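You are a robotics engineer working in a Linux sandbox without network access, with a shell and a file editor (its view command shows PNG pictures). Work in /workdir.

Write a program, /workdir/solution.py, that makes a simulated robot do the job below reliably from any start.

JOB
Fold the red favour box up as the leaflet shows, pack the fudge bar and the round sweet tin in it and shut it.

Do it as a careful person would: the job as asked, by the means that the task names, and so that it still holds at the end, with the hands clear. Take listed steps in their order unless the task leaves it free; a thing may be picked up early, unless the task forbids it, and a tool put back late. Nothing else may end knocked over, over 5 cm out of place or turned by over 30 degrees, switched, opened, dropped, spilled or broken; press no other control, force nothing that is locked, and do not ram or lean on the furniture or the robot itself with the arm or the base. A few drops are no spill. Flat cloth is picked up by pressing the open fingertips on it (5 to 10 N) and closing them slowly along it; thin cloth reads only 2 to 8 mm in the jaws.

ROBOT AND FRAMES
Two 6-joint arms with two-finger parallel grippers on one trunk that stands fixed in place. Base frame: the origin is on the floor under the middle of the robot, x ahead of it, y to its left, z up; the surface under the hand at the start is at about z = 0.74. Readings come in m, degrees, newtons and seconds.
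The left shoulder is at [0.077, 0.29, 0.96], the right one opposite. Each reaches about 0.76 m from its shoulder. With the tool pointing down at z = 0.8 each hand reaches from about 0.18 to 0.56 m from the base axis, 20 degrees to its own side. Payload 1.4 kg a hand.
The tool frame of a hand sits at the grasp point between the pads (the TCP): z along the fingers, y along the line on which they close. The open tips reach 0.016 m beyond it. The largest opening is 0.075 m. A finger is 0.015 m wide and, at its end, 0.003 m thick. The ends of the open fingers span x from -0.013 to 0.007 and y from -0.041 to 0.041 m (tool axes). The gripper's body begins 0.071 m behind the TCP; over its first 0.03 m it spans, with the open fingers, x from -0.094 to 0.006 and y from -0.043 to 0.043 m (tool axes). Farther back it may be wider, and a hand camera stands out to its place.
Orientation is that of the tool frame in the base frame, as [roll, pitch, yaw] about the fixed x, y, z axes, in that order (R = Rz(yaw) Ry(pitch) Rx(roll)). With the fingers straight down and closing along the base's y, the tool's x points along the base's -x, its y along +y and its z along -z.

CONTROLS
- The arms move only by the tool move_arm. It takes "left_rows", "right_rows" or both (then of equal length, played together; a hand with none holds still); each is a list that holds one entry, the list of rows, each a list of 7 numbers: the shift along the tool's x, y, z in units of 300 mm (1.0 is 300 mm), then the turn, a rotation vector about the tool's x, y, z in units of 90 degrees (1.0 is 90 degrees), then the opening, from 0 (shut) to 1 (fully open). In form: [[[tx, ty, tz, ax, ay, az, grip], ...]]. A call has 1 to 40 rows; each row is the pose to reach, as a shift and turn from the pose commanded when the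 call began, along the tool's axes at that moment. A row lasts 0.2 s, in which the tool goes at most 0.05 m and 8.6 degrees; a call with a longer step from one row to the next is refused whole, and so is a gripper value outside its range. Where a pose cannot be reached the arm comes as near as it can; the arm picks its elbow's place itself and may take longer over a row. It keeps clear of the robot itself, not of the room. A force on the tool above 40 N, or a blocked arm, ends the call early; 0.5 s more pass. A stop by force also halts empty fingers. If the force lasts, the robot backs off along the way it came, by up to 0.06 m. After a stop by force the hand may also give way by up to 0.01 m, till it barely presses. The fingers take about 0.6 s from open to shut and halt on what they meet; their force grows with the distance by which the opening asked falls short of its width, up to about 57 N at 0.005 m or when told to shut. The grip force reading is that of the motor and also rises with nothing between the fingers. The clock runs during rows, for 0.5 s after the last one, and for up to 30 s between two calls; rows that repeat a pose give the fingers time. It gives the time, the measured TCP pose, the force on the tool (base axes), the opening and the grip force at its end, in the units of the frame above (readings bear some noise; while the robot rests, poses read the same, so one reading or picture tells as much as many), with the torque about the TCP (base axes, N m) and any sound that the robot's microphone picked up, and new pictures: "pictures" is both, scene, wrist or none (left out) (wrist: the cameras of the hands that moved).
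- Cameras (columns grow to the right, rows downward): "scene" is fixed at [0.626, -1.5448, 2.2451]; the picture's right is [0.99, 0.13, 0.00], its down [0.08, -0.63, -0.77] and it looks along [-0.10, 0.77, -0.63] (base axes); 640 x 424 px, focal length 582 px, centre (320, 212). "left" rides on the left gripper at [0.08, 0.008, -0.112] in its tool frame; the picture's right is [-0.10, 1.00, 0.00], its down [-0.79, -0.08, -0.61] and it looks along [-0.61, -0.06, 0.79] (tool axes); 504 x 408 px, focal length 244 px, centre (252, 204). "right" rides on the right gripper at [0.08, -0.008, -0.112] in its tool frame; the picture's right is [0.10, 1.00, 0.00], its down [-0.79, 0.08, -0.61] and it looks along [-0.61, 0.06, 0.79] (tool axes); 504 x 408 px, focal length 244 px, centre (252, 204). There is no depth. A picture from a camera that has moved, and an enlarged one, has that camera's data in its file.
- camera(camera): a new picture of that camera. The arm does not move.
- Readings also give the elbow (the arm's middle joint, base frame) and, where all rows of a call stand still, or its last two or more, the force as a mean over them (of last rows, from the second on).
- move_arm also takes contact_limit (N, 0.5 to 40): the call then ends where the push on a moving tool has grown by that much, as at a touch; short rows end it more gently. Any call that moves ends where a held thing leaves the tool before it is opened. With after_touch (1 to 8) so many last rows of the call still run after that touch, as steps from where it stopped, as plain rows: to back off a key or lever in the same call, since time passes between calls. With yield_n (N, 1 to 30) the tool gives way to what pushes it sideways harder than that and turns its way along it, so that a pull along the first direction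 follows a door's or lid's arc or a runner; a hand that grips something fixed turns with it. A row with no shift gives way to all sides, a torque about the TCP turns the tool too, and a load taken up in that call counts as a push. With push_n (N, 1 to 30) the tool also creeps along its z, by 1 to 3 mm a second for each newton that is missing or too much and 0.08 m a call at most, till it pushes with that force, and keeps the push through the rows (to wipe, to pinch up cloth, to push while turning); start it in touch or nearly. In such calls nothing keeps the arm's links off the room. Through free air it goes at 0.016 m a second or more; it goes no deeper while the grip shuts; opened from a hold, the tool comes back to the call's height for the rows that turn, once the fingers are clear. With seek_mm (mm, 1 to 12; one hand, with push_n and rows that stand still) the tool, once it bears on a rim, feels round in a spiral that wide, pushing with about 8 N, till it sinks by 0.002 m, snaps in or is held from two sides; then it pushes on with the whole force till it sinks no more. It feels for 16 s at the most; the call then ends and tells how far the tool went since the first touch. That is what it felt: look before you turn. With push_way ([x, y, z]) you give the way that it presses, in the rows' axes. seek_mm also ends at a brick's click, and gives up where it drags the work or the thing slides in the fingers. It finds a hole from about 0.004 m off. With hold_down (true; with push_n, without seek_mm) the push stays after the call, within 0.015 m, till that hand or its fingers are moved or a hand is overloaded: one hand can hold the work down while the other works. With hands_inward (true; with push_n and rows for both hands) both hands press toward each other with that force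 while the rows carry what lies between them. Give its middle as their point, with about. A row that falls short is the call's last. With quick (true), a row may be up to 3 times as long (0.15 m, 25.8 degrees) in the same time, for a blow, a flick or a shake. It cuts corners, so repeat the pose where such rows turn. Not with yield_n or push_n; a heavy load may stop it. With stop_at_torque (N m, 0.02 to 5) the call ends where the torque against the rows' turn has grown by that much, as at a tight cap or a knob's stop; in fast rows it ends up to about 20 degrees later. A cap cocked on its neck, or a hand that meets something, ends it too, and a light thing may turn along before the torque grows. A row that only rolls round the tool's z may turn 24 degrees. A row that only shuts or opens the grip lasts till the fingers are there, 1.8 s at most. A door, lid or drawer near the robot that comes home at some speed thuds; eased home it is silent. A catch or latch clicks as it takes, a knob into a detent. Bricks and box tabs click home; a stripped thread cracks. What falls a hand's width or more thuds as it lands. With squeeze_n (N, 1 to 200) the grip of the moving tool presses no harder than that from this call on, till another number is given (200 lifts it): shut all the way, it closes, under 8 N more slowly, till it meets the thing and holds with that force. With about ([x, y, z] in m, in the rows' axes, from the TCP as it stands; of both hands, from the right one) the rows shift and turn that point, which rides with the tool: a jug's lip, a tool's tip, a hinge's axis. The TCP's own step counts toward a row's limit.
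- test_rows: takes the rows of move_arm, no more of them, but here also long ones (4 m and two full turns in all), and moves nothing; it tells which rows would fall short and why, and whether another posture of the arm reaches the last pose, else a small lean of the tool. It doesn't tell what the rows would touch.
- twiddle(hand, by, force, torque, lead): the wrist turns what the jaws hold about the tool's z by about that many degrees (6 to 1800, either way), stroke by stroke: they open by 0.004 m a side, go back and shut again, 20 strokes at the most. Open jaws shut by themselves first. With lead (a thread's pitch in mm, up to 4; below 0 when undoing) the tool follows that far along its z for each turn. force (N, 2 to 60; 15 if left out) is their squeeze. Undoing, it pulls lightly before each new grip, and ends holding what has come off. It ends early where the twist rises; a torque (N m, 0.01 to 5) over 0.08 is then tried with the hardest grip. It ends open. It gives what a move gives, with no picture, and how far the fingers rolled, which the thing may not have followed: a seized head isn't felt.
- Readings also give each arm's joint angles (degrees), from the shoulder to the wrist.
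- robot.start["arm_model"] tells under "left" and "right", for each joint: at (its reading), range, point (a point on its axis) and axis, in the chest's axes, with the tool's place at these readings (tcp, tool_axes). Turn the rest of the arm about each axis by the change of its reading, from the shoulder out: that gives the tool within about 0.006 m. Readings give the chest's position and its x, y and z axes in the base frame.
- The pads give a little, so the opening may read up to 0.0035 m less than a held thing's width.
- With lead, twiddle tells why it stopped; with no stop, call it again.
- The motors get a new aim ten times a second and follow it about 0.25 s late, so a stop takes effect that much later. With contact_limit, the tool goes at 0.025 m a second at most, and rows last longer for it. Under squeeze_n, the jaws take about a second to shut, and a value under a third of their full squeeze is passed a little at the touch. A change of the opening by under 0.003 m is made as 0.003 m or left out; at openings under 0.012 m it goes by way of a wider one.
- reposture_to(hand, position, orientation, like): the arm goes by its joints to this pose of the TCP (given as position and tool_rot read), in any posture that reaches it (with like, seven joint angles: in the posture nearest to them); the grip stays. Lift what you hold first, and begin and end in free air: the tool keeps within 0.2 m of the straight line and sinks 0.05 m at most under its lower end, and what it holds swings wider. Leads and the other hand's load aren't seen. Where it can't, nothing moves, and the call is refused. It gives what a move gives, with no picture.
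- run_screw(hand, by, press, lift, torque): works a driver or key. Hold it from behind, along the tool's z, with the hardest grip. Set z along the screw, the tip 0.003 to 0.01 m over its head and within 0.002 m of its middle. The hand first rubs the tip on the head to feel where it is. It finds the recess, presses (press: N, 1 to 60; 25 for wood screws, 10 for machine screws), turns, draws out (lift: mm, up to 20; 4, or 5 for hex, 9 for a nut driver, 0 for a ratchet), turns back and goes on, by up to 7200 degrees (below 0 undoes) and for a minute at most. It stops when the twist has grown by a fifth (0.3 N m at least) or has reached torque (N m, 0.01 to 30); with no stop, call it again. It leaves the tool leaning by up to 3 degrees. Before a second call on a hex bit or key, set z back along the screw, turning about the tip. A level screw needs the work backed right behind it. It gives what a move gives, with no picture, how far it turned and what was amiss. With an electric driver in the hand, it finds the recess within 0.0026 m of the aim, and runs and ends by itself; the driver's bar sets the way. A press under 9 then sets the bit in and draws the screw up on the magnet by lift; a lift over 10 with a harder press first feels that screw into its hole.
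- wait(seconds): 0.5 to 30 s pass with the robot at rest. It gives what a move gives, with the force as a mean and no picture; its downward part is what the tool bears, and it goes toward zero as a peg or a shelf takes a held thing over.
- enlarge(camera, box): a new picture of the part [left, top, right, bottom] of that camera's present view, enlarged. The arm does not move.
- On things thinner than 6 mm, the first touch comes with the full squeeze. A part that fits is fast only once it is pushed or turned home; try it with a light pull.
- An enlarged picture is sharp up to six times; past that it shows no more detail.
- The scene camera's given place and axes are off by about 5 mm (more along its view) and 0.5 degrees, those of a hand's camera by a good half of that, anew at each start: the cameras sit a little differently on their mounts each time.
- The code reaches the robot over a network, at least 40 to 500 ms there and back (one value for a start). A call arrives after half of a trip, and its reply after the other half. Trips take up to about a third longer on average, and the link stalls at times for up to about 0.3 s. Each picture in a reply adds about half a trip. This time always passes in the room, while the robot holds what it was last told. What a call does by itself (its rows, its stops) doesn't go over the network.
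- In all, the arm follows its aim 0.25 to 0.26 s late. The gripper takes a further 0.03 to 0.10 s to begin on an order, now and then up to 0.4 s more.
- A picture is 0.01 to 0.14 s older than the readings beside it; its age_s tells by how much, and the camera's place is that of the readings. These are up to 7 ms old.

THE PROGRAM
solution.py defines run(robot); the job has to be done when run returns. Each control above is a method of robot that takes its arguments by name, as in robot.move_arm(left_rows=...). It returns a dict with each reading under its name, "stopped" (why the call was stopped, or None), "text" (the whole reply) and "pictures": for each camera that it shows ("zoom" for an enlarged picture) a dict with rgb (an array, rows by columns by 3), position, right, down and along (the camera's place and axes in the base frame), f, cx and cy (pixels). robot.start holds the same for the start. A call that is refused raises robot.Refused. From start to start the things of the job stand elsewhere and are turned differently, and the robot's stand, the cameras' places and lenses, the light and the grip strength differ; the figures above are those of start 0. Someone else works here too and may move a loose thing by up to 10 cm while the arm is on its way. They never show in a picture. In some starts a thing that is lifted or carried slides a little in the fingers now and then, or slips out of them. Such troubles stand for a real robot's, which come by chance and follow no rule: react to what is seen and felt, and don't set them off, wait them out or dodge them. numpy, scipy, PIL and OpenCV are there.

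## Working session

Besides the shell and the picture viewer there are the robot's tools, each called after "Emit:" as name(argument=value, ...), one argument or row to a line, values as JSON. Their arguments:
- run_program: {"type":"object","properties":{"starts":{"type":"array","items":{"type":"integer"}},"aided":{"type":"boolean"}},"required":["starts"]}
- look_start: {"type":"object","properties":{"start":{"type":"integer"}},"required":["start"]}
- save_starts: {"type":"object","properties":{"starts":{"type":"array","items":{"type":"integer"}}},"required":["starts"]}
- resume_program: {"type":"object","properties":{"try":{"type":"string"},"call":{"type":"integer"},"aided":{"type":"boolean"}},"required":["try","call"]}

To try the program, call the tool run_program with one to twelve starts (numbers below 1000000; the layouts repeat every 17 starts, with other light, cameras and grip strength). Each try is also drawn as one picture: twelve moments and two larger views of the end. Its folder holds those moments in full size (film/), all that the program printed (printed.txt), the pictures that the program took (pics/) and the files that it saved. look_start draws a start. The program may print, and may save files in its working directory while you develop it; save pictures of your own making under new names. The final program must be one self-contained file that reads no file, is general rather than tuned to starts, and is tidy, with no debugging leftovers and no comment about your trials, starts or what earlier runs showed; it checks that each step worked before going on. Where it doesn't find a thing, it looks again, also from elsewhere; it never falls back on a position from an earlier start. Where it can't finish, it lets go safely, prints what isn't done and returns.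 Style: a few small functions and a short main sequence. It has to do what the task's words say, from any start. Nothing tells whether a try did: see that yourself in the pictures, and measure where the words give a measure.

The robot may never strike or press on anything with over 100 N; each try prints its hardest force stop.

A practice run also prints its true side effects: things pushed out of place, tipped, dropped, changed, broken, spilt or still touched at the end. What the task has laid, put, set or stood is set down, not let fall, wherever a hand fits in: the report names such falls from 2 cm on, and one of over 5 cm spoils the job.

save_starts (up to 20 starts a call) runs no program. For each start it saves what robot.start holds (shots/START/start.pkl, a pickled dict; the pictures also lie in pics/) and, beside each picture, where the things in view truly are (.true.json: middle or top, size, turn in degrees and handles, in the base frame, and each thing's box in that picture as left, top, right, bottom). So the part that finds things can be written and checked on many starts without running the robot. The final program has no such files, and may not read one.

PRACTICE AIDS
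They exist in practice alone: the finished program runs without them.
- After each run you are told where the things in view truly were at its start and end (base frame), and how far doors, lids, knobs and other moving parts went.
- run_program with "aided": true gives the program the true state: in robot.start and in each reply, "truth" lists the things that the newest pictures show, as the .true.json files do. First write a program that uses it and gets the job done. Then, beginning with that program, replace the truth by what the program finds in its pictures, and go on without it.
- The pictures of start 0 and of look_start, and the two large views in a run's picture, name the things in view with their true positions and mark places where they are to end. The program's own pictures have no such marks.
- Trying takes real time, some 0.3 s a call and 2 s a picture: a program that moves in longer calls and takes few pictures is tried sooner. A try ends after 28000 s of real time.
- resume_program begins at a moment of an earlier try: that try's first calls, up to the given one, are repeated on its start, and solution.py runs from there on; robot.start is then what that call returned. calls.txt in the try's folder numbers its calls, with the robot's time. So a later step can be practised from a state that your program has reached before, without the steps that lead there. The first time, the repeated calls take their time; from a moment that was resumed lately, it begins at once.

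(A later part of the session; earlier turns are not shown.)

View /workdir/pics/z.png

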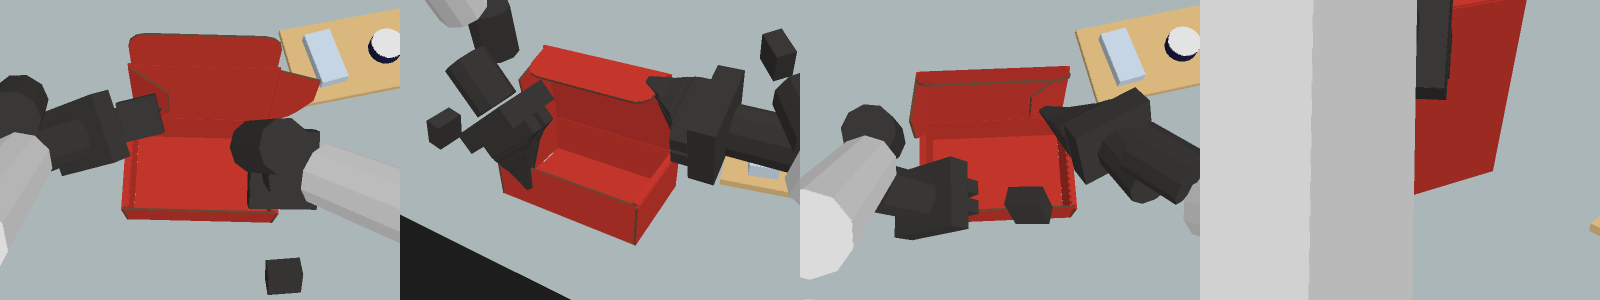

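```bash
cd /workdir/dev && cat >> exp.py <<'E'
def st_slide(rig):
    sync(rig);slide(rig.left,'left',-1)
    if tang('left wall top')<80: raise Failed('not seated')
def st_lg(rig): let_go(rig.left);park(rig.left)
E
python3 go.py real 15 slide,toC,wl,tuck,wr from=pl@039
```

```text
resume try 039_start15 call 206
```

Emit:
resume_program(
  try="039_start15",
  call=206,
  aided=true,
)

```text
start 15: the program ran to its end; ended at 421 s after 4 calls; force stops 1, the hardest at 40 N; side effects: favour right side is still touched; favour right inner is still touched; favour left side is still touched; favour left inner is still touched; picture: runs/040_start15/film.png
truly, at the start (base frame, m): red favour box middle [0.346, 0.249, 0.741], turned -38.0 degrees; fudge bar middle [0.623, -0.015, 0.758], turned -164.0 degrees; red favour box inside top [0.348, 0.252, 0.743], turned -38.0 degrees; round sweet tin middle [0.645, -0.118, 0.759], turned -168.0 degrees; water jug middle [0.531, -0.629, 0.865], turned 135.0 degrees; red favour box left outer wall middle [0.235, 0.335, 0.741], turned to 0.0 degrees (shut 90.0, open 0.0); red favour box front wall middle [0.286, 0.171, 0.741], turned to 0.0 degrees (shut 90.0, open 0.0); red favour box left front ear middle [0.18, 0.254, 0.741], turned to -0.0 degrees (shut 90.0, open 0.0); red favour box left wall top middle [0.206, 0.357, 0.741], turned to 0.0 degrees (shut 90.0, open 0.0); red favour box back wall middle [0.407, 0.327, 0.741], turned to -0.0 degrees (shut 90.0, open 0.0); red favour box left back ear middle [0.299, 0.409, 0.741], turned to 0.0 degrees (shut 90.0, open 0.0); red favour box left inner wall middle [0.178, 0.379, 0.741], turned to 0.0 degrees (shut 90.0, open 0.0); red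 favour box right outer wall middle [0.457, 0.163, 0.741], turned to 0.0 degrees (shut 90.0, open 0.0); red favour box right front ear middle [0.393, 0.089, 0.741], turned to -0.0 degrees (shut 90.0, open 0.0); red favour box right back ear middle [0.513, 0.244, 0.741], turned to 0.0 degrees (shut 90.0, open 0.0); red favour box lid middle [0.466, 0.404, 0.741], turned to 0.0 degrees (shut 90.0, open 0.0)
truly, at the end (base frame, m): red favour box middle [0.384, 0.224, 0.741], turned -90.0 degrees; fudge bar middle [0.623, -0.015, 0.758], turned -164.0 degrees; red favour box inside top [0.388, 0.224, 0.743], turned -90.0 degrees; round sweet tin middle [0.645, -0.118, 0.759], turned -168.0 degrees; red favour box right inner wall middle [0.384, 0.122, 0.774], turned to 87.7 degrees (shut 90.0, open 0.0); red favour box right outer wall middle [0.384, 0.115, 0.774], turned to 90.4 degrees (shut 90.0, open 0.0); red favour box left wall top middle [0.385, 0.328, 0.807], turned to 83.6 degrees (shut 90.0, open 0.0); red favour box right wall top middle [0.384, 0.119, 0.806], turned to 92.8 degrees (shut 90.0, open 0.0); red favour box right front ear middle [0.347, 0.119, 0.773], turned to 89.9 degrees (shut 90.0, open 0.0); red favour box left inner wall middle [0.385, 0.325, 0.775], turned to 96.8 degrees (shut 90.0, open 0.0); red favour box left outer wall middle [0.385, 0.332, 0.774], turned to 90.3 degrees (shut 90.0, open 0.0); red favour box right back ear middle [0.422, 0.118, 0.774], turned to 90.0 degrees (shut 90.0, open 0.0); red favour box left back ear middle [0.423, 0.328, 0.774], turned to 89.9 degrees (shut 90.0, open 0.0); red favour box left lid wing middle [0.435, 0.322, 0.874], turned to 86.8 degrees (shut 90.0, open 0.0); red favour box front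 wall middle [0.318, 0.224, 0.774], turned to 89.8 degrees (shut 90.0, open 0.0); red favour box right lid wing middle [0.459, 0.102, 0.873], turned to -1.2 degrees (shut 90.0, open 0.0)
truly, parts that move: red favour box left outer wall turns from 90 (shut) to 0 (open) degrees: 0 at the start, 0 to 90.4 on the way, 90.3 at the end; red favour box front wall turns from 90 (shut) to 0 (open) degrees: 0 at the start, 0 to 90.6 on the way, 89.8 at the end; red favour box left front ear turns from 90 (shut) to 0 (open) degrees: -0 at the start, -0 to 162.5 on the way, 89.9 at the end; red favour box left wall top turns from 90 (shut) to 0 (open) degrees: 0 at the start, -8.7 to 98.2 on the way, 83.6 at the end; red favour box back wall turns from 90 (shut) to 0 (open) degrees: -0 at the start, -0 to 88.4 on the way, 87.3 at the end; red favour box left back ear turns from 90 (shut) to 0 (open) degrees: 0 at the start, 0 to 159.6 on the way, 89.9 at the end; red favour box left inner wall turns from 90 (shut) to 0 (open) degrees: 0 at the start, -10.6 to 111 on the way, 96.8 at the end; red favour box right outer wall turns from 90 (shut) to 0 (open) degrees: 0 at the start, 0 to 90.4 on the way, 90.4 at the end
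```

```bash
cd /workdir && W=170 dev/last.sh
```

```text
/workdir/runs/040_start15
208 gripped l tip -106 -14 41 err -1 -4 -1 F -1 -1 3 w8.9/22 [384 223 -0 -90 0] liw:111 
  NOTE 209 heard: click, click
  NOTE 209 stopped in row 3 (left hand): the force on the tool passed its limit at 40 N (the readings are from after the stop); the commanded pose is now the measured one
  SOUND 209 heard click, click
  CLICK 209 ['heard: click, click']
<run_path>.Failed: the left hand was stopped on its way
209  l tip -105 -12 36 err 0 0 0 F -1 -7 10 w9.2/23 [384 224 -0 -90 0] lwt:84 liw:97 
209  r tip 101 -5 23 err 9 2 -3 F 2 0 2 w8.7/50 [384 224 -0 -90 0] 
```

```bash
cd /workdir/dev && python3 - <<'E'
s=open('exp.py').read()
s=s.replace("a.move([U,T],force=[-n*Z,-1.2*n*Z]);a.shoot()","a.move([U,U,pose(-.005*Z)@U],force=[-12*Z,-24*Z,-27*Z]);a.shoot()").replace("for n in(10,14,18):","for n in(7,10,10):")
open('exp.py','w').write(s)
E
python3 go.py real 15 slide,toC,wl,tuck,wr from=pl@039
```

```text
resume try 039_start15 call 206
```

Emit:
resume_program(
  try="039_start15",
  call=206,
  aided=true,
)

```text
start 15: the program ran to its end; ended at 426 s after 8 calls; force stops 1, the hardest at 44 N; side effects: favour right side is still touched; favour right inner is still touched; favour left side is still touched; favour left inner is still touched; picture: runs/041_start15/film.png
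truly, at the start (base frame, m): red favour box middle [0.346, 0.249, 0.741], turned -38.0 degrees; fudge bar middle [0.623, -0.015, 0.758], turned -164.0 degrees; red favour box inside top [0.348, 0.252, 0.743], turned -38.0 degrees; round sweet tin middle [0.645, -0.118, 0.759], turned -168.0 degrees; water jug middle [0.531, -0.629, 0.865], turned 135.0 degrees; red favour box left outer wall middle [0.235, 0.335, 0.741], turned to 0.0 degrees (shut 90.0, open 0.0); red favour box front wall middle [0.286, 0.171, 0.741], turned to 0.0 degrees (shut 90.0, open 0.0); red favour box left front ear middle [0.18, 0.254, 0.741], turned to -0.0 degrees (shut 90.0, open 0.0); red favour box left wall top middle [0.206, 0.357, 0.741], turned to 0.0 degrees (shut 90.0, open 0.0); red favour box back wall middle [0.407, 0.327, 0.741], turned to -0.0 degrees (shut 90.0, open 0.0); red favour box left back ear middle [0.299, 0.409, 0.741], turned to 0.0 degrees (shut 90.0, open 0.0); red favour box left inner wall middle [0.178, 0.379, 0.741], turned to 0.0 degrees (shut 90.0, open 0.0); red favour box right outer wall middle [0.457, 0.163, 0.741], turned to 0.0 degrees (shut 90.0, open 0.0); red favour box right front ear middle [0.393, 0.089, 0.741], turned to -0.0 degrees (shut 90.0, open 0.0); red favour box right back ear middle [0.513, 0.244, 0.741], turned to 0.0 degrees (shut 90.0, open 0.0); red favour box lid middle [0.466, 0.404, 0.741], turned to 0.0 degrees (shut 90.0, open 0.0)
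truly, at the end (base frame, m): red favour box middle [0.384, 0.223, 0.742], turned -90.0 degrees; fudge bar middle [0.623, -0.015, 0.758], turned -164.0 degrees; red favour box inside top [0.388, 0.223, 0.743], turned -90.0 degrees; round sweet tin middle [0.645, -0.118, 0.759], turned -168.0 degrees; red favour box right inner wall middle [0.384, 0.122, 0.774], turned to 87.6 degrees (shut 90.0, open 0.0); red favour box right outer wall middle [0.384, 0.115, 0.774], turned to 90.4 degrees (shut 90.0, open 0.0); red favour box left wall top middle [0.384, 0.328, 0.807], turned to 87.8 degrees (shut 90.0, open 0.0); red favour box right wall top middle [0.384, 0.119, 0.806], turned to 92.8 degrees (shut 90.0, open 0.0); red favour box right front ear middle [0.347, 0.119, 0.773], turned to 89.9 degrees (shut 90.0, open 0.0); red favour box left front ear middle [0.347, 0.328, 0.773], turned to 89.9 degrees (shut 90.0, open 0.0); red favour box left inner wall middle [0.384, 0.325, 0.775], turned to 92.6 degrees (shut 90.0, open 0.0); red favour box left outer wall middle [0.384, 0.332, 0.774], turned to 90.3 degrees (shut 90.0, open 0.0); red favour box left back ear middle [0.422, 0.328, 0.774], turned to 89.9 degrees (shut 90.0, open 0.0); red favour box left lid wing middle [0.434, 0.322, 0.874], turned to 86.8 degrees (shut 90.0, open 0.0); red favour box front wall middle [0.317, 0.224, 0.774], turned to 89.8 degrees (shut 90.0, open 0.0); red favour box right lid wing middle [0.458, 0.102, 0.873], turned to -1.2 degrees (shut 90.0, open 0.0)
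truly, parts that move: red favour box left outer wall turns from 90 (shut) to 0 (open) degrees: 0 at the start, 0 to 90.3 on the way, 90.3 at the end; red favour box front wall turns from 90 (shut) to 0 (open) degrees: 0 at the start, 0 to 89.8 on the way, 89.8 at the end; red favour box left front ear turns from 90 (shut) to 0 (open) degrees: -0 at the start, -0 to 89.9 on the way, 89.9 at the end; red favour box left wall top turns from 90 (shut) to 0 (open) degrees: 0 at the start, 0 to 87.8 on the way, 87.8 at the end; red favour box back wall turns from 90 (shut) to 0 (open) degrees: -0 at the start, -0 to -0 on the way, -0 at the end; red favour box left back ear turns from 90 (shut) to 0 (open) degrees: 0 at the start, 0 to 89.9 on the way, 89.9 at the end; red favour box left inner wall turns from 90 (shut) to 0 (open) degrees: 0 at the start, 0 to 109.6 on the way, 92.6 at the end; red favour box right outer wall turns from 90 (shut) to 0 (open) degrees: 0 at the start, 0 to 90.4 on the way, 90.4 at the end
```

```bash
cd /workdir && W=170 dev/last.sh; cd dev; python3 go.py local 15 lg,shut from=wr cols=4 | cut -c1-200
```

```text
/workdir/runs/041_start15
208 gripped l tip -105 -14 41 err -1 -4 -1 F -1 -1 2 w9.6/8 [384 223 -0 -90 0] 
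  NOTE 209 heard: click, click
  SOUND 209 heard click, click
  CLICK 209 ['heard: click, click']
210 slid l tip -106 -19 31 err -1 -9 -6 F -1 1 12 w9.8/8 [384 223 -0 -90 0] lwt:82 liw:98 
212 gripped l tip -104 -9 45 err 0 1 3 F -1 -1 1 w9.1/28 [384 223 -0 -90 0] 
  NOTE 213 stopped in row 3 (left hand): the force on the tool passed its limit at 44 N (the readings are from after the stop); the commanded pose is now the measured one
<run_path>.Failed: the left hand was stopped on its way
213  l tip -105 -9 42 err 0 0 0 F -1 -7 15 w9.1/28 [384 223 1 -90 0] lwt:88 liw:93 
213  r tip 101 -6 23 err 9 1 -3 F 2 -1 2 w8.8/50 [384 223 1 -90 0] 
MARK lg 45 t=106 [423 191 -0 -90 0] fw:92 bw:86 tf:48 rfe:90 rbe:89 row:89 rwt:70 riw:108 rlw:80 lfe:90 lbe:89 low:89 lwt:70 liw:108 llw:79
plan shut r
[[ 6  7  7  6  4  4  4  4  4  4  4  4  4]
 [-5 -3 -3 -5 -6 -6 -6 -6 -6 -6 -6 -6 -6]
 [ 7  7  7  7  7  7  7  7  7  7  7  7  7]]
48 down r tip 0 -56 150 err 0 1 3 F 0 1 2 w-1.9/47 [422 191 2 -90 2] bw:88 l:48 tf:55 rlw:87 llw:87 Lf+/fw=62 Lf-/fw=62 Rf+/tf=7
plan stop l 0:j5 2:c82
53 9 r tip 2 -39 110 err 2 0 -1 F 1 -8 6 w-1.8/47 [424 191 -0 -87 0] l:55 tf:124 Rf+/tf=9 Lf-/bw=7 Rf-/tf=12
55 11 r tip 5 -40 82 err 5 9 5 F 0 -4 3 w-1.8/48 [424 190 -0 -86 0] Lf-/bw=7 Rf-/tf=10
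57 13 r tip 0 -80 80 err 0 0 0 F 0 0 0 w-1.8/48 [419 188 -0 -85 0] bw:89 l:23 tf:63 rlw:82 llw:83 Lf-/bw=3 Rf-/tf=5 Lrails/l=1
plan press r
61 pressed r tip 18 -53 48 err 18 -19 -23 F 0 -1 1 w-1.8/47 [463 195 -0 -81 0] l:70 tf:69 rlw:89 llw:89 Lrails/l=2 Rf+/tf=10 Lf-/l=7 Rf-/tf=10 Lf+/l=2
64  r tip 1 -86 108 err 8 -20 -10 F 2 -6 -1 w-1.9/47 [463 193 -0 -81 0] l:49 Rf-/tf=7 Lf+/l=9 Lf-/l=13
MARK shut 64 t=148 [463 193 -0 -81 0] fw:92 bw:90 l:49 tf:69 rfe:90 rbe:90 row:89 rwt:70 riw:108 rlw:87 lfe:90 lbe:90 low:89 lwt:70 liw:108 llw:87
 real 15s
```

```bash
cd /workdir/dev && python3 - <<'E'
s=open('exp.py').read()
s=s.replace("if tang(f'{side} wall top')>82: break","if tang(f'{side} wall top')>79: break\n    a.move([U,U,U],jaws=[.03,0,0],force=[0*Z,0*Z,-16*Z]);a.shoot();show(a,'firm');a.move([a.tool]*2,jaws=[0,.03])")
open('exp.py','w').write(s)
E
python3 go.py real 15 slide,toC,wl,tuck,wr,lg from=pl@039
```

```text
resume try 039_start15 call 206
```

Emit:
resume_program(
  try="039_start15",
  call=206,
  aided=true,
)

```text
start 15: the program ran to its end; ended at 497 s after 36 calls; force stops 0; side effects: favour right dust is still touched; picture: runs/042_start15/film.png
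truly, at the start (base frame, m): red favour box middle [0.346, 0.249, 0.741], turned -38.0 degrees; fudge bar middle [0.623, -0.015, 0.758], turned -164.0 degrees; red favour box inside top [0.348, 0.252, 0.743], turned -38.0 degrees; round sweet tin middle [0.645, -0.118, 0.759], turned -168.0 degrees; water jug middle [0.531, -0.629, 0.865], turned 135.0 degrees; red favour box left outer wall middle [0.235, 0.335, 0.741], turned to 0.0 degrees (shut 90.0, open 0.0); red favour box front wall middle [0.286, 0.171, 0.741], turned to 0.0 degrees (shut 90.0, open 0.0); red favour box left front ear middle [0.18, 0.254, 0.741], turned to -0.0 degrees (shut 90.0, open 0.0); red favour box left wall top middle [0.206, 0.357, 0.741], turned to 0.0 degrees (shut 90.0, open 0.0); red favour box back wall middle [0.407, 0.327, 0.741], turned to -0.0 degrees (shut 90.0, open 0.0); red favour box left back ear middle [0.299, 0.409, 0.741], turned to 0.0 degrees (shut 90.0, open 0.0); red favour box left inner wall middle [0.178, 0.379, 0.741], turned to 0.0 degrees (shut 90.0, open 0.0); red favour box right outer wall middle [0.457, 0.163, 0.741], turned to 0.0 degrees (shut 90.0, open 0.0); red favour box right front ear middle [0.393, 0.089, 0.741], turned to -0.0 degrees (shut 90.0, open 0.0); red favour box right back ear middle [0.513, 0.244, 0.741], turned to 0.0 degrees (shut 90.0, open 0.0); red favour box lid middle [0.466, 0.404, 0.741], turned to 0.0 degrees (shut 90.0, open 0.0)
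truly, at the end (base frame, m): red favour box middle [0.394, 0.235, 0.741], turned -98.0 degrees; fudge bar middle [0.623, -0.015, 0.758], turned -164.0 degrees; round sweet tin middle [0.645, -0.118, 0.759], turned -168.0 degrees; red favour box right lid wing middle [0.418, 0.112, 0.869], turned to 27.4 degrees (shut 90.0, open 0.0); red favour box right wall top middle [0.379, 0.131, 0.806], turned to 94.1 degrees (shut 90.0, open 0.0); red favour box right outer wall middle [0.378, 0.128, 0.774], turned to 89.6 degrees (shut 90.0, open 0.0); red favour box right inner wall middle [0.379, 0.135, 0.774], turned to 85.3 degrees (shut 90.0, open 0.0); red favour box lid middle [0.446, 0.227, 0.87], turned to 10.1 degrees (shut 90.0, open 0.0); red favour box tuck flap middle [0.408, 0.233, 0.947], turned to 51.8 degrees (shut 90.0, open 0.0); red favour box back wall middle [0.459, 0.226, 0.774], turned to 91.1 degrees (shut 90.0, open 0.0); red favour box left lid wing middle [0.436, 0.328, 0.867], turned to 87.4 degrees (shut 90.0, open 0.0); red favour box front wall middle [0.329, 0.245, 0.774], turned to 90.8 degrees (shut 90.0, open 0.0); red favour box left wall top middle [0.409, 0.339, 0.807], turned to 80.7 degrees (shut 90.0, open 0.0); red favour box left inner wall middle [0.409, 0.335, 0.776], turned to 98.6 degrees (shut 90.0, open 0.0); red favour box left outer wall middle [0.41, 0.342, 0.774], turned to 89.7 degrees (shut 90.0, open 0.0); sweets parts board middle [0.634, -0.064, 0.744], turned -168.0 degrees
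truly, parts that move: red favour box left outer wall turns from 90 (shut) to 0 (open) degrees: 0 at the start, 0 to 90.3 on the way, 89.7 at the end; red favour box front wall turns from 90 (shut) to 0 (open) degrees: 0 at the start, 0 to 91.2 on the way, 90.8 at the end; red favour box left front ear turns from 90 (shut) to 0 (open) degrees: -0 at the start, -0 to 89.7 on the way, 89.6 at the end; red favour box left wall top turns from 90 (shut) to 0 (open) degrees: 0 at the start, 0 to 81.2 on the way, 80.7 at the end; red favour box back wall turns from 90 (shut) to 0 (open) degrees: -0 at the start, -0 to 91.2 on the way, 91.1 at the end; red favour box left back ear turns from 90 (shut) to 0 (open) degrees: 0 at the start, 0 to 89.9 on the way, 89.6 at the end; red favour box left inner wall turns from 90 (shut) to 0 (open) degrees: 0 at the start, 0 to 109.6 on the way, 98.6 at the end; red favour box right outer wall turns from 90 (shut) to 0 (open) degrees: 0 at the start, 0 to 90.4 on the way, 89.6 at the end
```

```bash
cd /workdir && W=170 dev/last.sh
```

```text
/workdir/runs/042_start15
208 gripped l tip -105 -14 41 err -1 -4 -1 F -1 -1 2 w9.6/8 [384 223 -0 -90 0] 
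  NOTE 209 heard: click, click
  SOUND 209 heard click, click
  CLICK 209 ['heard: click, click']
210 slid l tip -105 -20 30 err 0 -10 -7 F -1 1 12 w9.8/8 [384 223 -0 -90 0] lwt:81 liw:99 
213 firm l tip -105 -20 36 err 0 -10 -6 F -1 1 2 w8.8/50 [382 223 1 -89 0] 
216  l tip -104 -3 85 err 1 3 3 F 0 0 -3 w29.8/0 [382 223 -0 -89 0] 
MARK slide 216 t=426 [382 223 -0 -89 0] fw:90 bw:87 rfe:90 rbe:90 row:90 rwt:93 riw:87 lfe:90 lbe:90 low:90 lwt:81 liw:99 llw:87
219 carried r tip 123 27 25 err 4 -3 -1 F 1 1 0 w8.7/49 [413 204 2 -89 1] rwt:92 riw:89 
MARK toC 220 t=433 [414 205 1 -89 0] fw:90 bw:89 l:-2 rfe:90 rbe:90 row:90 rwt:92 riw:89 lfe:90 lbe:90 low:90 lwt:81 liw:99 llw:87
plan left lid wing l
222 swept l tip -54 70 125 err -1 1 3 F 0 -4 1 w0.0/26 [415 205 1 -90 0] l:-6 llw:170 
224  l tip -103 25 124 err -2 2 0 F 2 -2 1 w0.0/26 [415 206 -0 -90 0] l:-2 llw:92 
grip l 1.0 [-0.6 -0.   0.8] [-0.8  0.  -0.6]
227 closed l tip -56 -68 29 err -1 -2 -2 F -1 -2 10 w2.1/50 [414 205 1 -89 0] 
MARK wl 227 t=454 [414 205 1 -89 0] fw:90 bw:89 l:-2 rfe:90 rbe:90 row:90 rwt:91 riw:88 lfe:90 lbe:90 low:90 lwt:81 liw:99 llw:90
plan tuck flap r
[[10 10 10 10 10 10 10 10 10 10 10]
 [ 0  0  0  0  0  0  0  0  0  0  0]
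 [ 0  0  0  0  0  0  0  0  0  0  0]]
230 3 r tip 70 73 226 err 0 1 -2 F 1 -4 1 w2.1/50 [414 205 1 -89 0] 
232 7 r tip 69 37 186 err -1 -1 1 F 1 -3 3 w2.1/50 [416 206 1 -88 0] l:2 tf:105 
235 11 r tip 121 44 210 err 1 0 -3 F -1 3 -2 w30.1/0 [416 206 1 -88 0] tf:54 
236  r tip 122 40 210 err 1 0 -3 F -1 3 -2 w30.1/0 [416 206 1 -88 0] 
MARK tuck 236 t=472 [416 206 1 -88 0] fw:90 bw:89 tf:54 rfe:90 rbe:90 row:90 rwt:91 riw:88 lfe:90 lbe:90 low:90 lwt:81 liw:99 llw:90
plan right lid wing r
238 swept r tip 70 92 149 err 17 27 28 F 16 -5 11 w0.0/38 [423 220 -0 -83 0] l:23 rwt:94 riw:86 rlw:55 
240  r tip 110 34 122 err 2 3 0 F -1 3 0 w0.0/38 [411 211 2 -90 1] fw:91 bw:91 l:20 tf:52 llw:87 
MARK wr 240 t=489 [411 211 2 -90 1] fw:91 bw:91 l:20 tf:52 rfe:90 rbe:90 row:90 rwt:94 riw:85 rlw:56 lfe:90 lbe:90 low:90 lwt:81 liw:99 llw:87
MARK lg 242 t=497 [394 235 -0 -98 0] fw:91 bw:91 l:10 tf:52 rfe:90 rbe:90 row:90 rwt:94 riw:85 rlw:27 lfe:90 lbe:90 low:90 lwt:81 liw:99 llw:87
```

```bash
cd /workdir/dev
sed -i "s/'right lid wing',(141,188),178/'right lid wing',(134,171),178/; s/'left lid wing',(-141,188),178/'left lid wing',(-134,171),178/" exp.py
python3 go.py local 15 shut from=lg exp=dbg.py cols=5 "set=CALLS=[51,54,56];HAND='right';WATCH=['l','tf','fw','bw','llw','rlw'];EVERY=2;EYE=(-.5,-.25,.1);AT=(0,-.02,.09);HALF=.12" | cut -c1-170
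```

```text
plan shut r
[[ 6  7  7  6  4  4  4  4  4  4  4  4  4]
 [-5 -3 -3 -5 -6 -6 -6 -6 -6 -6 -6 -6 -6]
 [ 7  7  7  7  7  7  7  7  7  7  7  7  7]]
48 down r tip 0 -56 150 err 0 1 3 F 0 1 2 w-1.9/47 [422 191 2 -90 2] bw:88 l:48 tf:55 rlw:87 llw:87 Lf+/fw=62 Lf-/fw=62 Rf+/tf=7
plan stop l 0:j5 2:c83
    [ 70.  42.  78.  18.  26. -40.] [  1. -54. 151.] fw:92 bw:89 l:48 tf:55 rlw:87 llw:87 Rf+/tf=7
    [ 69.  43.  79.  15.  26. -41.] [  1. -48. 136.] fw:92 bw:89 l:49 tf:88 rlw:87 llw:87 Rf+/tf=4 Rf-/tf=5
    [ 68.  45.  79.  13.  26. -42.] [  1. -42. 125.] fw:92 bw:89 l:52 tf:112 rlw:87 llw:87 Rf-/tf=11
    [ 68.  46.  80.  12.  25. -42.] [  1. -41. 114.] fw:92 bw:89 l:55 tf:124 rlw:88 llw:88 Rf-/tf=10
53 9 r tip 2 -39 110 err 2 0 -1 F 1 -7 5 w-1.8/47 [424 191 -0 -87 0] l:55 tf:124 Rf+/tf=9 Lf-/bw=8 Rf-/tf=12
    [ 68.  46.  80.  12.  25. -42.] [  1. -41. 112.] fw:92 bw:89 l:55 tf:124 rlw:88 llw:88 Rf-/tf=9
    [ 68.  47.  81.  10.  26. -42.] [  0. -42. 104.] fw:92 bw:89 l:55 tf:123 rlw:88 llw:88 Rf-/tf=8
    [ 68.  48.  82.   8.  27. -42.] [  2. -42.  94.] fw:92 bw:89 l:55 tf:123 rlw:88 llw:88 Rf-/tf=6
    [ 68.  49.  83.   6.  28. -42.] [  2. -42.  86.] fw:92 bw:89 l:55 tf:124 rlw:88 llw:88 Rf-/tf=5
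55 11 r tip 5 -40 82 err 5 9 5 F 0 -4 3 w-1.8/48 [424 190 -0 -86 0] Lf-/bw=7 Rf-/tf=10
    [ 69.  49.  83.   6.  28. -41.] [  1. -45.  82.] fw:92 bw:89 l:52 tf:115 rlw:88 llw:88
    [ 70.  48.  85.   6.  28. -40.] [ -3. -57.  79.] fw:92 bw:89 l:23 tf:63 rlw:82 llw:83
    [ 72.  47.  86.   7.  28. -39.] [ -7. -71.  81.] fw:92 bw:89 l:23 tf:63 rlw:82 llw:82
 real 7s
```

```bash
cd /workdir/dev && cat >> exp.py <<'E'
def st_lg(rig):
    if min(tang('left lid wing'),tang('right lid wing'))<78: raise Failed('wing')
    rig.right.shift(.04*rig.box[:3,0]);let_go(rig.left);park(rig.left)
E
python3 go.py real 15 wr,lg,shut from=tuck@042
```

```text
resume try 042_start15 call 236
```

Emit:
resume_program(
  try="042_start15",
  call=236,
  aided=true,
)

```text
start 15: the program ran to its end; ended at 491 s after 5 calls; force stops 0; side effects: favour front is still touched; favour right dust is still touched; picture: runs/043_start15/film.png
truly, at the start (base frame, m): red favour box middle [0.346, 0.249, 0.741], turned -38.0 degrees; fudge bar middle [0.623, -0.015, 0.758], turned -164.0 degrees; red favour box inside top [0.348, 0.252, 0.743], turned -38.0 degrees; round sweet tin middle [0.645, -0.118, 0.759], turned -168.0 degrees; water jug middle [0.531, -0.629, 0.865], turned 135.0 degrees; red favour box left outer wall middle [0.235, 0.335, 0.741], turned to 0.0 degrees (shut 90.0, open 0.0); red favour box front wall middle [0.286, 0.171, 0.741], turned to 0.0 degrees (shut 90.0, open 0.0); red favour box left front ear middle [0.18, 0.254, 0.741], turned to -0.0 degrees (shut 90.0, open 0.0); red favour box left wall top middle [0.206, 0.357, 0.741], turned to 0.0 degrees (shut 90.0, open 0.0); red favour box back wall middle [0.407, 0.327,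 0.741], turned to -0.0 degrees (shut 90.0, open 0.0); red favour box left back ear middle [0.299, 0.409, 0.741], turned to 0.0 degrees (shut 90.0, open 0.0); red favour box left inner wall middle [0.178, 0.379, 0.741], turned to 0.0 degrees (shut 90.0, open 0.0); red favour box right outer wall middle [0.457, 0.163, 0.741], turned to 0.0 degrees (shut 90.0, open 0.0); red favour box right front ear middle [0.393, 0.089, 0.741], turned to -0.0 degrees (shut 90.0, open 0.0); red favour box right back ear middle [0.513, 0.244, 0.741], turned to 0.0 degrees (shut 90.0, open 0.0); red favour box lid middle [0.466, 0.404, 0.741], turned to 0.0 degrees (shut 90.0, open 0.0)
truly, at the end (base frame, m): red favour box middle [0.406, 0.208, 0.742], turned -90.0 degrees; fudge bar middle [0.623, -0.015, 0.758], turned -164.0 degrees; red favour box inside top [0.41, 0.208, 0.744], turned -90.0 degrees; round sweet tin middle [0.645, -0.118, 0.759], turned -168.0 degrees; red favour box right lid wing middle [0.434, 0.097, 0.865], turned to 53.7 degrees (shut 90.0, open 0.0); red favour box right wall top middle [0.406, 0.103, 0.807], turned to 90.7 degrees (shut 90.0, open 0.0); red favour box front wall middle [0.34, 0.208, 0.774], turned to 91.2 degrees (shut 90.0, open 0.0); red favour box left inner wall middle [0.405, 0.31, 0.776], turned to 98.6 degrees (shut 90.0, open 0.0); red favour box left outer wall middle [0.405, 0.317, 0.775], turned to 89.7 degrees (shut 90.0, open 0.0); red favour box left wall top middle [0.405, 0.314, 0.808], turned to 80.7 degrees (shut 90.0, open 0.0); red favour box right back ear middle [0.442, 0.103, 0.773], turned to 89.6 degrees (shut 90.0, open 0.0); red favour box right outer wall middle [0.406, 0.1, 0.775], turned to 89.6 degrees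 (shut 90.0, open 0.0); red favour box right inner wall middle [0.406, 0.107, 0.775], turned to 88.7 degrees (shut 90.0, open 0.0); red favour box lid middle [0.452, 0.209, 0.87], turned to 15.0 degrees (shut 90.0, open 0.0); red favour box left lid wing middle [0.428, 0.306, 0.864], turned to 89.9 degrees (shut 90.0, open 0.0); red favour box back wall middle [0.472, 0.209, 0.775], turned to 91.2 degrees (shut 90.0, open 0.0)
truly, parts that move: red favour box left outer wall turns from 90 (shut) to 0 (open) degrees: 0 at the start, 0 to 90.3 on the way, 89.7 at the end; red favour box front wall turns from 90 (shut) to 0 (open) degrees: 0 at the start, 0 to 91.2 on the way, 91.2 at the end; red favour box left front ear turns from 90 (shut) to 0 (open) degrees: -0 at the start, -0 to 89.6 on the way, 89.6 at the end; red favour box left wall top turns from 90 (shut) to 0 (open) degrees: 0 at the start, 0 to 81.2 on the way, 80.7 at the end; red favour box back wall turns from 90 (shut) to 0 (open) degrees: -0 at the start, -0 to 91.2 on the way, 91.2 at the end; red favour box left back ear turns from 90 (shut) to 0 (open) degrees: 0 at the start, 0 to 89.9 on the way, 89.6 at the end; red favour box left inner wall turns from 90 (shut) to 0 (open) degrees: 0 at the start, 0 to 109.6 on the way, 98.6 at the end; red favour box right outer wall turns from 90 (shut) to 0 (open) degrees: 0 at the start, 0 to 90.4 on the way, 89.6 at the end
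```

```bash
cd /workdir && W=170 dev/last.sh 4 .7
```

```text
/workdir/runs/043_start15
plan right lid wing r
238 swept r tip 74 83 112 err 14 18 7 F 10 -2 3 w0.0/37 [412 213 -0 -86 0] l:14 rlw:63 
240  r tip 108 46 104 err 3 3 -1 F -2 3 -1 w0.0/38 [406 208 1 -90 0] fw:91 l:15 rlw:54 
MARK wr 240 t=490 [406 208 1 -90 0] fw:91 bw:89 l:15 tf:54 rfe:90 rbe:90 row:90 rwt:91 riw:89 rlw:54 lfe:90 lbe:90 low:90 lwt:81 liw:99 llw:90
<run_path>.Failed: wing
240  l tip -55 -66 29 err -3 -9 -2 F -7 -2 15 w2.2/50 [406 208 1 -90 0] 
240  r tip 108 46 104 err 3 3 -1 F -2 3 -1 w0.0/38 [406 208 1 -90 0] 
```

View /workdir/pics/z.png

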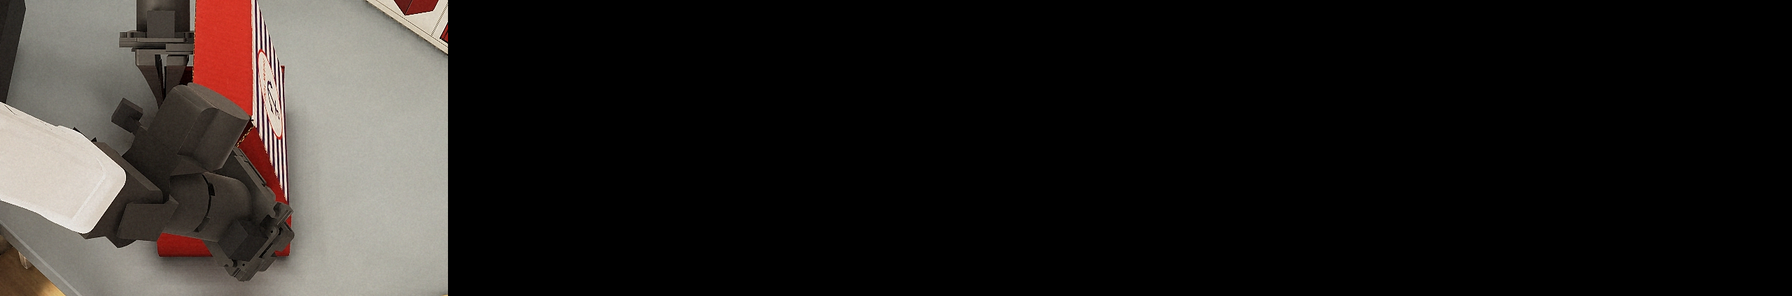

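```bash
cd /workdir/dev && cat >> exp.py <<'E'
def st_wr(rig): sync(rig);grip(rig.left,'lid',(0,255),(0,0,1),tol=35);let_go(rig.right);sweep(rig.right,'right lid wing',(139,185),178)
def twist_plan(rig):
    c='tuck flap';xy=(62,298)
    def make(sg):
        global SIDE
        SIDE=sg;return [clamp(rig,c,xy,{},jaws=.04,held=False,back=.055)]+[clamp(rig,c,xy,{c:k,'lid':l},jaws=j) for k,l,j in((0,0,.04),(0,0,0),(30,1,0),(60,1,0),(85,0,0),(108,-1,0),(85,0,0),(58,0,0),(58,0,.03))]+[clamp(rig,c,xy,{c:58},jaws=.03,back=.06)]
    return either(rig.right,make,c)
def st_wl(rig):
    a=rig.right;S,P=twist_plan(rig);a.travel(P[0],jaws=.04);go(a,S,P,1,3,.02);a.move([P[2]],force=-8*Z);let_go(rig.left);sweep(rig.left,'left lid wing',(-139,185),178)
    grip(rig.left,'front wall',(-55,-98),(-.5,0,.85),[{'tuck flap':k,'lid':12} for k in(50,90)])
    for i,j in((3,7),(7,11)): go(a,S,P,i,j,.02);rig.left.shoot();show(a,j)
    look(a);show(a)
E
python3 go.py local 15 wr,wl,lg,shut from=toC cols=5 | cut -c1-190
```

```text
grip l 1.0 [-0.4 -0.   0.9] [-0.9  0.  -0.4]
Failed: the left hand cannot reach its place
24  l tip -140 -119 259 err 0 0 0 F 0 0 0 w75.0/0 [420 190 -0 -90 0] Rf-/row=58 Rf+/riw=57
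24  r tip 105 -20 27 err 0 -1 1 F 0 -1 14 w8.5/57 [420 190 -0 -90 0] 
 real 0s
```

```bash
cd /workdir/dev && python3 - <<'E'
s=open('exp.py').read()
s=s.replace("for s in states);T=A[c.argmin()];print('grip'","for s in states)+b.strain(Step(A@pose(-.085*Z),rig.panels(),0*Z,.04))[1].sum(0);T=A[c.argmin()];print('grip'").replace('b.back=.105 if panel=="lid" else .06','b.back=.085 if panel=="lid" else .06').replace("grip(rig.left,'lid',(0,255),(0,0,1),tol=35)","grip(rig.left,'tuck flap',(-20,282),(0,0,1),tol=50)")
open('exp.py','w').write(s)
E
python3 go.py local 15 wr,wl,lg,shut from=toC cols=5 | cut -c1-190
```

```text
grip l 10003.0 [-0.6 -0.   0.8] [ 0.8 -0.   0.6]
Failed: the left hand cannot reach its place
24  l tip -140 -119 259 err 0 0 0 F 0 0 0 w75.0/0 [420 190 -0 -90 0] Rf-/row=58 Rf+/riw=57
24  r tip 105 -20 27 err 0 -1 1 F 0 -1 14 w8.5/57 [420 190 -0 -90 0] 
 real 0s
```

```bash
cd /workdir/dev && python3 - <<'E'
s=open('exp.py').read()
s=s.replace("grip(rig.left,'tuck flap',(-20,282),(0,0,1),tol=50)","grip(rig.left,'tuck flap',(-55,290),(-.9,0,.4),tol=35)").replace("A@pose(-.085*Z)","A@pose(-.06*Z)")
s+='''
D=(.41,.2,-50)
def st_lg(rig):
    if min(tang('left lid wing'),tang('right lid wing'))<75: raise Failed('wing')
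    park(rig.right);lift_to(rig.left,*D);let_go(rig.left);park(rig.left)
def st_pack(rig): sync(rig);pack(rig.right,'fudge bar',(-.032,0),(0,180),5,.056);pack(rig.right,'round sweet tin',(.036,0),range(0,360,30),7,.066)
'''
open('exp.py','w').write(s)
E
python3 go.py local 15 wr,wl,lg,pack,shut from=toC cols=5 | cut -c1-190
```

```text
grip l 10017.0 [-0.5 -0.   0.8] [ 0.8 -0.   0.5]
Failed: the left hand cannot reach its place
24  l tip -140 -119 259 err 0 0 0 F 0 0 0 w75.0/0 [420 190 -0 -90 0] Rf-/row=58 Rf+/riw=57
24  r tip 105 -20 27 err 0 -1 1 F 0 -1 14 w8.5/57 [420 190 -0 -90 0] 
 real 0s
```

```bash
cd /workdir/dev && cat >> exp.py <<'E'
def twist(a,c,xy,k1):
    rig=a.rig;sync(rig);k0=rig.tracker.angle(c);rest=.62*(k1-22)+3
    def make(sg):
        global SIDE
        SIDE=sg;return [clamp(rig,c,xy,{},jaws=.04,held=False,back=.05),clamp(rig,c,xy,{},jaws=.04)]+[clamp(rig,c,xy,{c:k}) for k in[*np.linspace(k0,k1,6),(k1+rest)/2,rest]]+[clamp(rig,c,xy,{c:rest},jaws=.03,back=b) for b in(0,.055)]
    S,P=either(a,make,c);print((-P[1,:3,2]@rig.box[:3,:3]).round(2));a.travel(P[0],jaws=.04)
    for i,j in((1,3),(3,8),(8,12)): go(a,S,P,i,j,.02);rig.other(a).shoot();show(a,j)
    look(a);show(a)
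def st_wl(rig): twist(rig.left,'left lid wing',(-130,205),115);sweep(rig.left,'left lid wing',(-141,195),178)
def st_tuck(rig): let_go(rig.right);sync(rig);grip(rig.left,'front wall',(-55,-98),(-.5,0,.85),[{'tuck flap':k,'lid':12} for k in(50,90)]);twist(rig.right,'tuck flap',(70,295),108)
def st_wr(rig): twist(rig.right,'right lid wing',(130,205),115);sweep(rig.right,'right lid wing',(141,195),178)
E
python3 go.py local 15 wl,tuck,wr,lg,pack,shut from=toC cols=5 | cut -c1-150
```

```text
plan left lid wing l 0:j10 7:c12
[-0.6 -0.1  0.8]
27 3 l tip -131 59 139 err -1 0 0 F -1 0 4 w2.4/57 [421 190 -0 -90 0] Rf-/row=63 Rf+/riw=65 Lf+/llw=57 Lf-/llw=57
29 8 l tip -83 36 140 err 0 2 2 F 5 0 3 w2.3/57 [421 190 -0 -89 0] tf:-5 llw:114 Lf+/llw=91 Lf-/llw=87 Rf-/row=75 Rf+/riw=77 Lf-top/tf=5
31 12 l tip -129 5 181 err 0 0 0 F 0 0 0 w30.0/0 [423 190 0 -90 0] bw:90 l:2 tf:-2 llw:57 Lf-top/tf=4 Lf+/llw=76 Lf-/llw=76 Rf-/row=72 Rf+/riw=69
32  l tip -129 2 181 err 0 0 0 F 0 0 0 w30.0/0 [423 190 0 -90 0] Rf-/row=57 Rf+/riw=57
plan left lid wing l
34 swept l tip -60 69 132 err -7 8 3 F -3 -2 1 w-1.8/48 [426 188 2 -92 1] bw:84 l:-4 llw:151 Rf-/row=61 Rf+/riw=62 Lf-/llw=4 Lf+/llw=5
36  l tip -107 16 126 err 0 0 0 F 0 0 0 w-1.8/48 [424 187 0 -91 0] bw:88 l:-1 llw:80 Lf+/llw=4 Rf-/row=64 Rf+/riw=64 Lf-/llw=2
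MARK wl 36 t=67 [424 187 0 -91 0] fw:91 bw:88 tf:-2 rfe:90 rbe:90 row:90 rwt:92 riw:89 lfe:90 lbe:90 low:89 lwt:88 liw:91 llw:80
grip l 1.0 [-0.6  0.   0.8] [-0.8 -0.  -0.6]
39 closed l tip -56 -66 32 err -1 0 0 F -3 -1 15 w2.4/57 [424 186 0 -91 0] Rf-/row=57 Rf+/riw=57 Lf+/fw=57 Lf-/fw=58
plan tuck flap r
[ 1. -0. -0.]
42 3 r tip 71 74 228 err 1 0 0 F 1 0 0 w2.4/57 [424 186 -0 -90 0] bw:90 Lf+/fw=62 Lf-/fw=64 Rf+/tf=57 Rf-/tf=57
44 8 r tip 69 36 187 err -1 -3 3 F -9 1 7 w-1.0/57 [424 188 1 -89 1] l:5 tf:101 rwt:70 riw:109 lwt:70 liw:109 Lf+/fw=80 Lf-/fw=80 Rf+/tf=126 Rf-/tf=12
46 12 r tip 125 46 214 err 0 0 1 F 0 0 0 w30.0/0 [425 187 2 -91 1] fw:92 bw:91 l:2 tf:48 llw:78 Lf+/fw=91 Lf-/fw=86 Rf+/tf=77 Rf-/tf=75
47  r tip 125 45 214 err 0 0 1 F 0 0 0 w30.0/0 [425 187 2 -91 1] Lf+/fw=56 Lf-/fw=56
MARK tuck 47 t=88 [425 187 2 -91 1] fw:92 bw:91 l:2 tf:48 rfe:90 rbe:90 row:89 rwt:70 riw:109 lfe:90 lbe:90 low:89 lwt:70 liw:109 llw:78
plan right lid wing r 7:j27h5
[ 0.8 -0.   0.6]
50 3 r tip 128 60 139 err -2 0 1 F -2 3 1 w2.0/57 [426 187 2 -91 1] l:1 tf:44 Lf+/fw=63 Lf-/fw=63 Rf+/rlw=87 Rf-/rlw=84
52 8 r tip 84 30 140 err 1 0 4 F -3 0 1 w2.3/57 [425 186 1 -92 1] l:-1 tf:36 rlw:113 Lf+/fw=81 Lf-/fw=72 Rf+/rlw=77 Rf-/rlw=76 Rf+sh/tf=3 Rf+top/tf=7
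54 12 r tip 135 -10 165 err 0 0 0 F 0 0 0 w30.0/0 [426 188 0 -91 0] fw:90 l:3 tf:42 rlw:56 Lf+/fw=65 Lf-/fw=65 Rf+top/tf=5 Rf+/rlw=64 Rf-/rlw=70
55  r tip 137 -11 165 err 0 0 0 F 0 0 0 w30.0/0 [426 188 0 -91 0] Lf+/fw=58 Lf-/fw=57
plan right lid wing r
57 swept r tip 57 66 131 err 4 7 2 F 2 -3 1 w-1.8/47 [431 193 -0 -88 0] bw:83 l:-4 rlw:144 Lf+/fw=75 Lf-/fw=71 Rf+/rlw=4 Rf-/rlw=5
59  r tip 106 15 126 err 0 1 1 F 0 0 0 w-1.8/48 [428 191 0 -90 0] bw:85 l:-1 rlw:76 Lf+/fw=69 Lf-/fw=75 Rf-/rlw=4
MARK wr 59 t=112 [428 191 0 -90 0] fw:90 bw:85 tf:43 rfe:90 rbe:90 row:89 rwt:70 riw:108 rlw:76 lfe:90 lbe:90 low:89 lwt:70 liw:108 llw:77
62 carried l tip -3 -101 32 err 1 2 1 F 0 0 0 w2.5/57 [413 193 3 -51 2] bw:89 Lf+/fw=74 Lf-/fw=72
MARK lg 64 t=129 [413 193 -0 -51 0] fw:90 bw:89 tf:44 rfe:90 rbe:90 row:89 rwt:70 riw:108 rlw:74 lfe:90 lbe:90 low:89 lwt:70 liw:108 llw:77
pack 0.0 1.0 [ 0.1 -0.5  0.8] [-1.  -0.1 -0. ]
69 picked r tip 294 30 12 err 0 0 -1 F 0 0 -1 w44.0/5 [413 193 -0 -51 0] Lf+/fw=57 Lf-/fw=57 Rf+/f=5 Rf-/f=5
  LIMIT right [ 80.4  40.9  -4.1  32.7  78.7 105.8]
72 put r tip -32 -4 3 err 0 -4 -3 F 0 0 0 w44.0/5 [297 347 -0 -57 0] l:3 Rf+/f=9 Rf-/f=9 Rf+mid/rlw=1 Rf+sh/rlw=2 Rrails/rlw=13 Rf+top/rlw=9
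74  r tip 161 9 91 err -1 -1 0 F 0 0 0 w56.0/0 [296 348 -0 -57 0] Rf+/f=57 Rf-/f=57
[161.4   8.8   8.1]
pack 0.0 20000.0 [-0.5  0.3  0.8] [0.5 0.8 0. ]
79 picked r tip 580 40 12 err 0 0 0 F 0 0 1 w53.6/7 [296 348 -0 -57 0] Rf+/t=7 Rf-/t=8
  LIMIT right [ 69.8  33.9  -6.2 -28.7  52.7 -46.2]
  LIMIT right [ 69.8  33.9  -6.2 -27.2  75.1 -46.2]
  LIMIT right [ 69.8  27.8  -6.2 -26.5  75.1 -46.2]
  STOP force [-0. -1. 42.]
Failed: the right hand was stopped on its way
82  l tip 18 -6 258 err 0 0 0 F 0 0 0 w75.0/0 [296 348 -0 -57 0] Rf+/t=10 Rf-/t=9 Rf+/T=39
82  r tip 113 -143 -2 err 0 0 0 F 0 0 2 w54.2/7 [296 348 -0 -57 0] 
 real 36s
```

```bash
cd /workdir/dev && python3 - <<'E'
s=open('exp.py').read()
s=s.replace("a.move([pose(.09*Z)@T,pose(.1*Z)@U,pose(.08*Z)@U],pace=.03)","V=pose(.09*Z-.06*rig.box[:3,1])@U;a.move([pose(.06*Z)@T,pose(.16*rig.box[:3,0])@V,V,pose(.08*Z)@U],pace=.03)")
s+='''
def st_hf(rig): let_go(rig.right);sync(rig);grip(rig.left,'front wall',(-55,-98),(-.5,0,.85),[{'tuck flap':k,'lid':12} for k in(50,90)])
def st_tuck(rig): twist(rig.right,'tuck flap',(72,297),108)
D=(.42,.17,-52)
'''
open('exp.py','w').write(s)
E
python3 go.py local 15 hf,wr,tuck,lg,pack,shut from=wl cols=5 | cut -c1-150 | tail -33
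```

```text
[1. 0. 0.]
54 3 r tip 73 68 227 err 1 0 -3 F 4 7 -1 w0.9/57 [430 188 1 -90 1] rlw:79 Lf+/fw=65 Lf-/fw=67 Rf+/rlw=1 Rf+/tf=65 Rf-/tf=72
56 8 r tip 70 28 187 err -2 -4 4 F -3 3 5 w-1.1/56 [424 191 0 -89 0] fw:92 l:7 tf:98 rwt:70 riw:108 lwt:70 liw:108 Lf+/fw=99 Lf-/fw=103 Rf+/tf=103 Rf-
58 12 r tip 127 36 216 err 0 0 1 F 0 0 0 w30.0/0 [425 188 2 -91 2] l:2 tf:49 Lf+/fw=78 Lf-/fw=75 Rf+/tf=122 Rf-/tf=107 Rf+/rlw=72
59  r tip 125 43 216 err 0 0 1 F 0 0 0 w30.0/0 [425 188 2 -91 2] Lf+/fw=58 Lf-/fw=57
MARK tuck 59 t=115 [425 188 2 -91 2] fw:92 bw:91 l:2 tf:49 rfe:90 rbe:90 row:89 rwt:70 riw:108 rlw:79 lfe:90 lbe:90 low:89 lwt:70 liw:108 llw:77
62 carried l tip 19 -90 31 err 0 -1 -1 F 0 0 -1 w2.4/57 [420 168 3 -52 2] l:1 Lf+/fw=72 Lf-/fw=72
MARK lg 64 t=132 [420 167 -0 -52 0] fw:92 bw:91 tf:47 rfe:90 rbe:90 row:89 rwt:70 riw:108 rlw:78 lfe:90 lbe:90 low:89 lwt:70 liw:108 llw:77
pack 0.0 55.0 [-0.1 -0.5  0.8] [-1.   0.1 -0. ]
69 picked r tip 269 45 12 err 0 0 -1 F 0 0 -1 w44.0/5 [420 167 -0 -52 0] Lf+/fw=62 Lf-/fw=62 Rf+/f=5 Rf-/f=5
72 put r tip -31 -3 6 err 1 -3 0 F 0 -2 5 w44.0/5 [422 171 -0 -53 0] Rf+/f=6 Rf-/f=7 Rrails/tf=1
74  r tip -30 -6 90 err 0 -1 -1 F 0 0 0 w56.0/0 [422 171 -0 -53 0] Rf+/f=57 Rf-/f=58 Rrails/tf=1
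[-28.9  -6.6  10.9]
pack 0.0 25.0 [-0.1 -0.5  0.8] [-1.   0.1 -0. ]
79 picked r tip 365 6 13 err 0 1 0 F 0 0 1 w53.4/7 [422 171 -0 -53 0] tf:46 Rf+/t=7 Rf-/t=7
82 put r tip 36 -2 6 err 0 -2 -1 F 1 -2 4 w53.3/7 [422 172 -0 -53 0] l:-1 Rf+/t=8 Rf-/t=9 Rrails/tf=1
84  r tip 36 -2 90 err 0 -1 -1 F 0 0 0 w66.0/0 [422 172 -0 -53 0] Rf+/t=58 Rf-/t=58 Rrails/tf=1
[36.4 -2.  11.4]
MARK pack 84 t=165 [422 172 -0 -53 0] fw:92 bw:91 l:-1 tf:45 rfe:90 rbe:90 row:89 rwt:70 riw:108 rlw:77 lfe:90 lbe:90 low:89 lwt:70 liw:108 llw:76
plan shut r
[[-1  0 -2 -2 -2 -2 -2 -3 -3 -3 -3 -3 -3]
 [-7 -6 -6 -6 -6 -6 -6 -7 -7 -7 -7 -7 -7]
 [ 7  8  8  8  8  8  8  7  7  7  7  7  7]]
87 down r tip 2 -73 133 err 2 -3 -3 F 0 0 0 w-1.8/48 [422 171 -0 -53 0] l:2 tf:49 rlw:80 llw:80 Rrails/tf=0 Rf-/tf=8 Rf+/tf=1
plan stop l
92 9 r tip 0 -49 101 err 0 0 0 F 0 0 0 w-1.8/48 [422 171 -0 -53 0] Lf-/bw=2
94 11 r tip -1 -42 78 err -1 14 13 F 0 0 0 w-1.8/48 [422 171 -0 -53 0] Lf-/bw=1
96 13 r tip 0 -80 80 err 0 0 0 F 0 0 0 w-1.8/48 [422 171 -0 -53 0] Lf-/bw=1
plan press r
100 pressed r tip 3 -50 52 err 3 -11 -12 F 1 2 7 w-1.9/47 [422 171 0 -53 0] tf:48 Lf-/bw=1 Rf-/fw=7
103  r tip 0 -32 112 err 0 0 0 F 0 0 0 w-1.8/48 [422 171 -0 -53 0] rlw:78 llw:78 Rf-/fw=7
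MARK shut 103 t=202 [422 171 -0 -53 0] fw:92 bw:91 l:1 tf:47 rfe:90 rbe:90 row:89 rwt:70 riw:108 rlw:78 lfe:90 lbe:90 low:89 lwt:70 liw:108 llw:78
 real 39s
```

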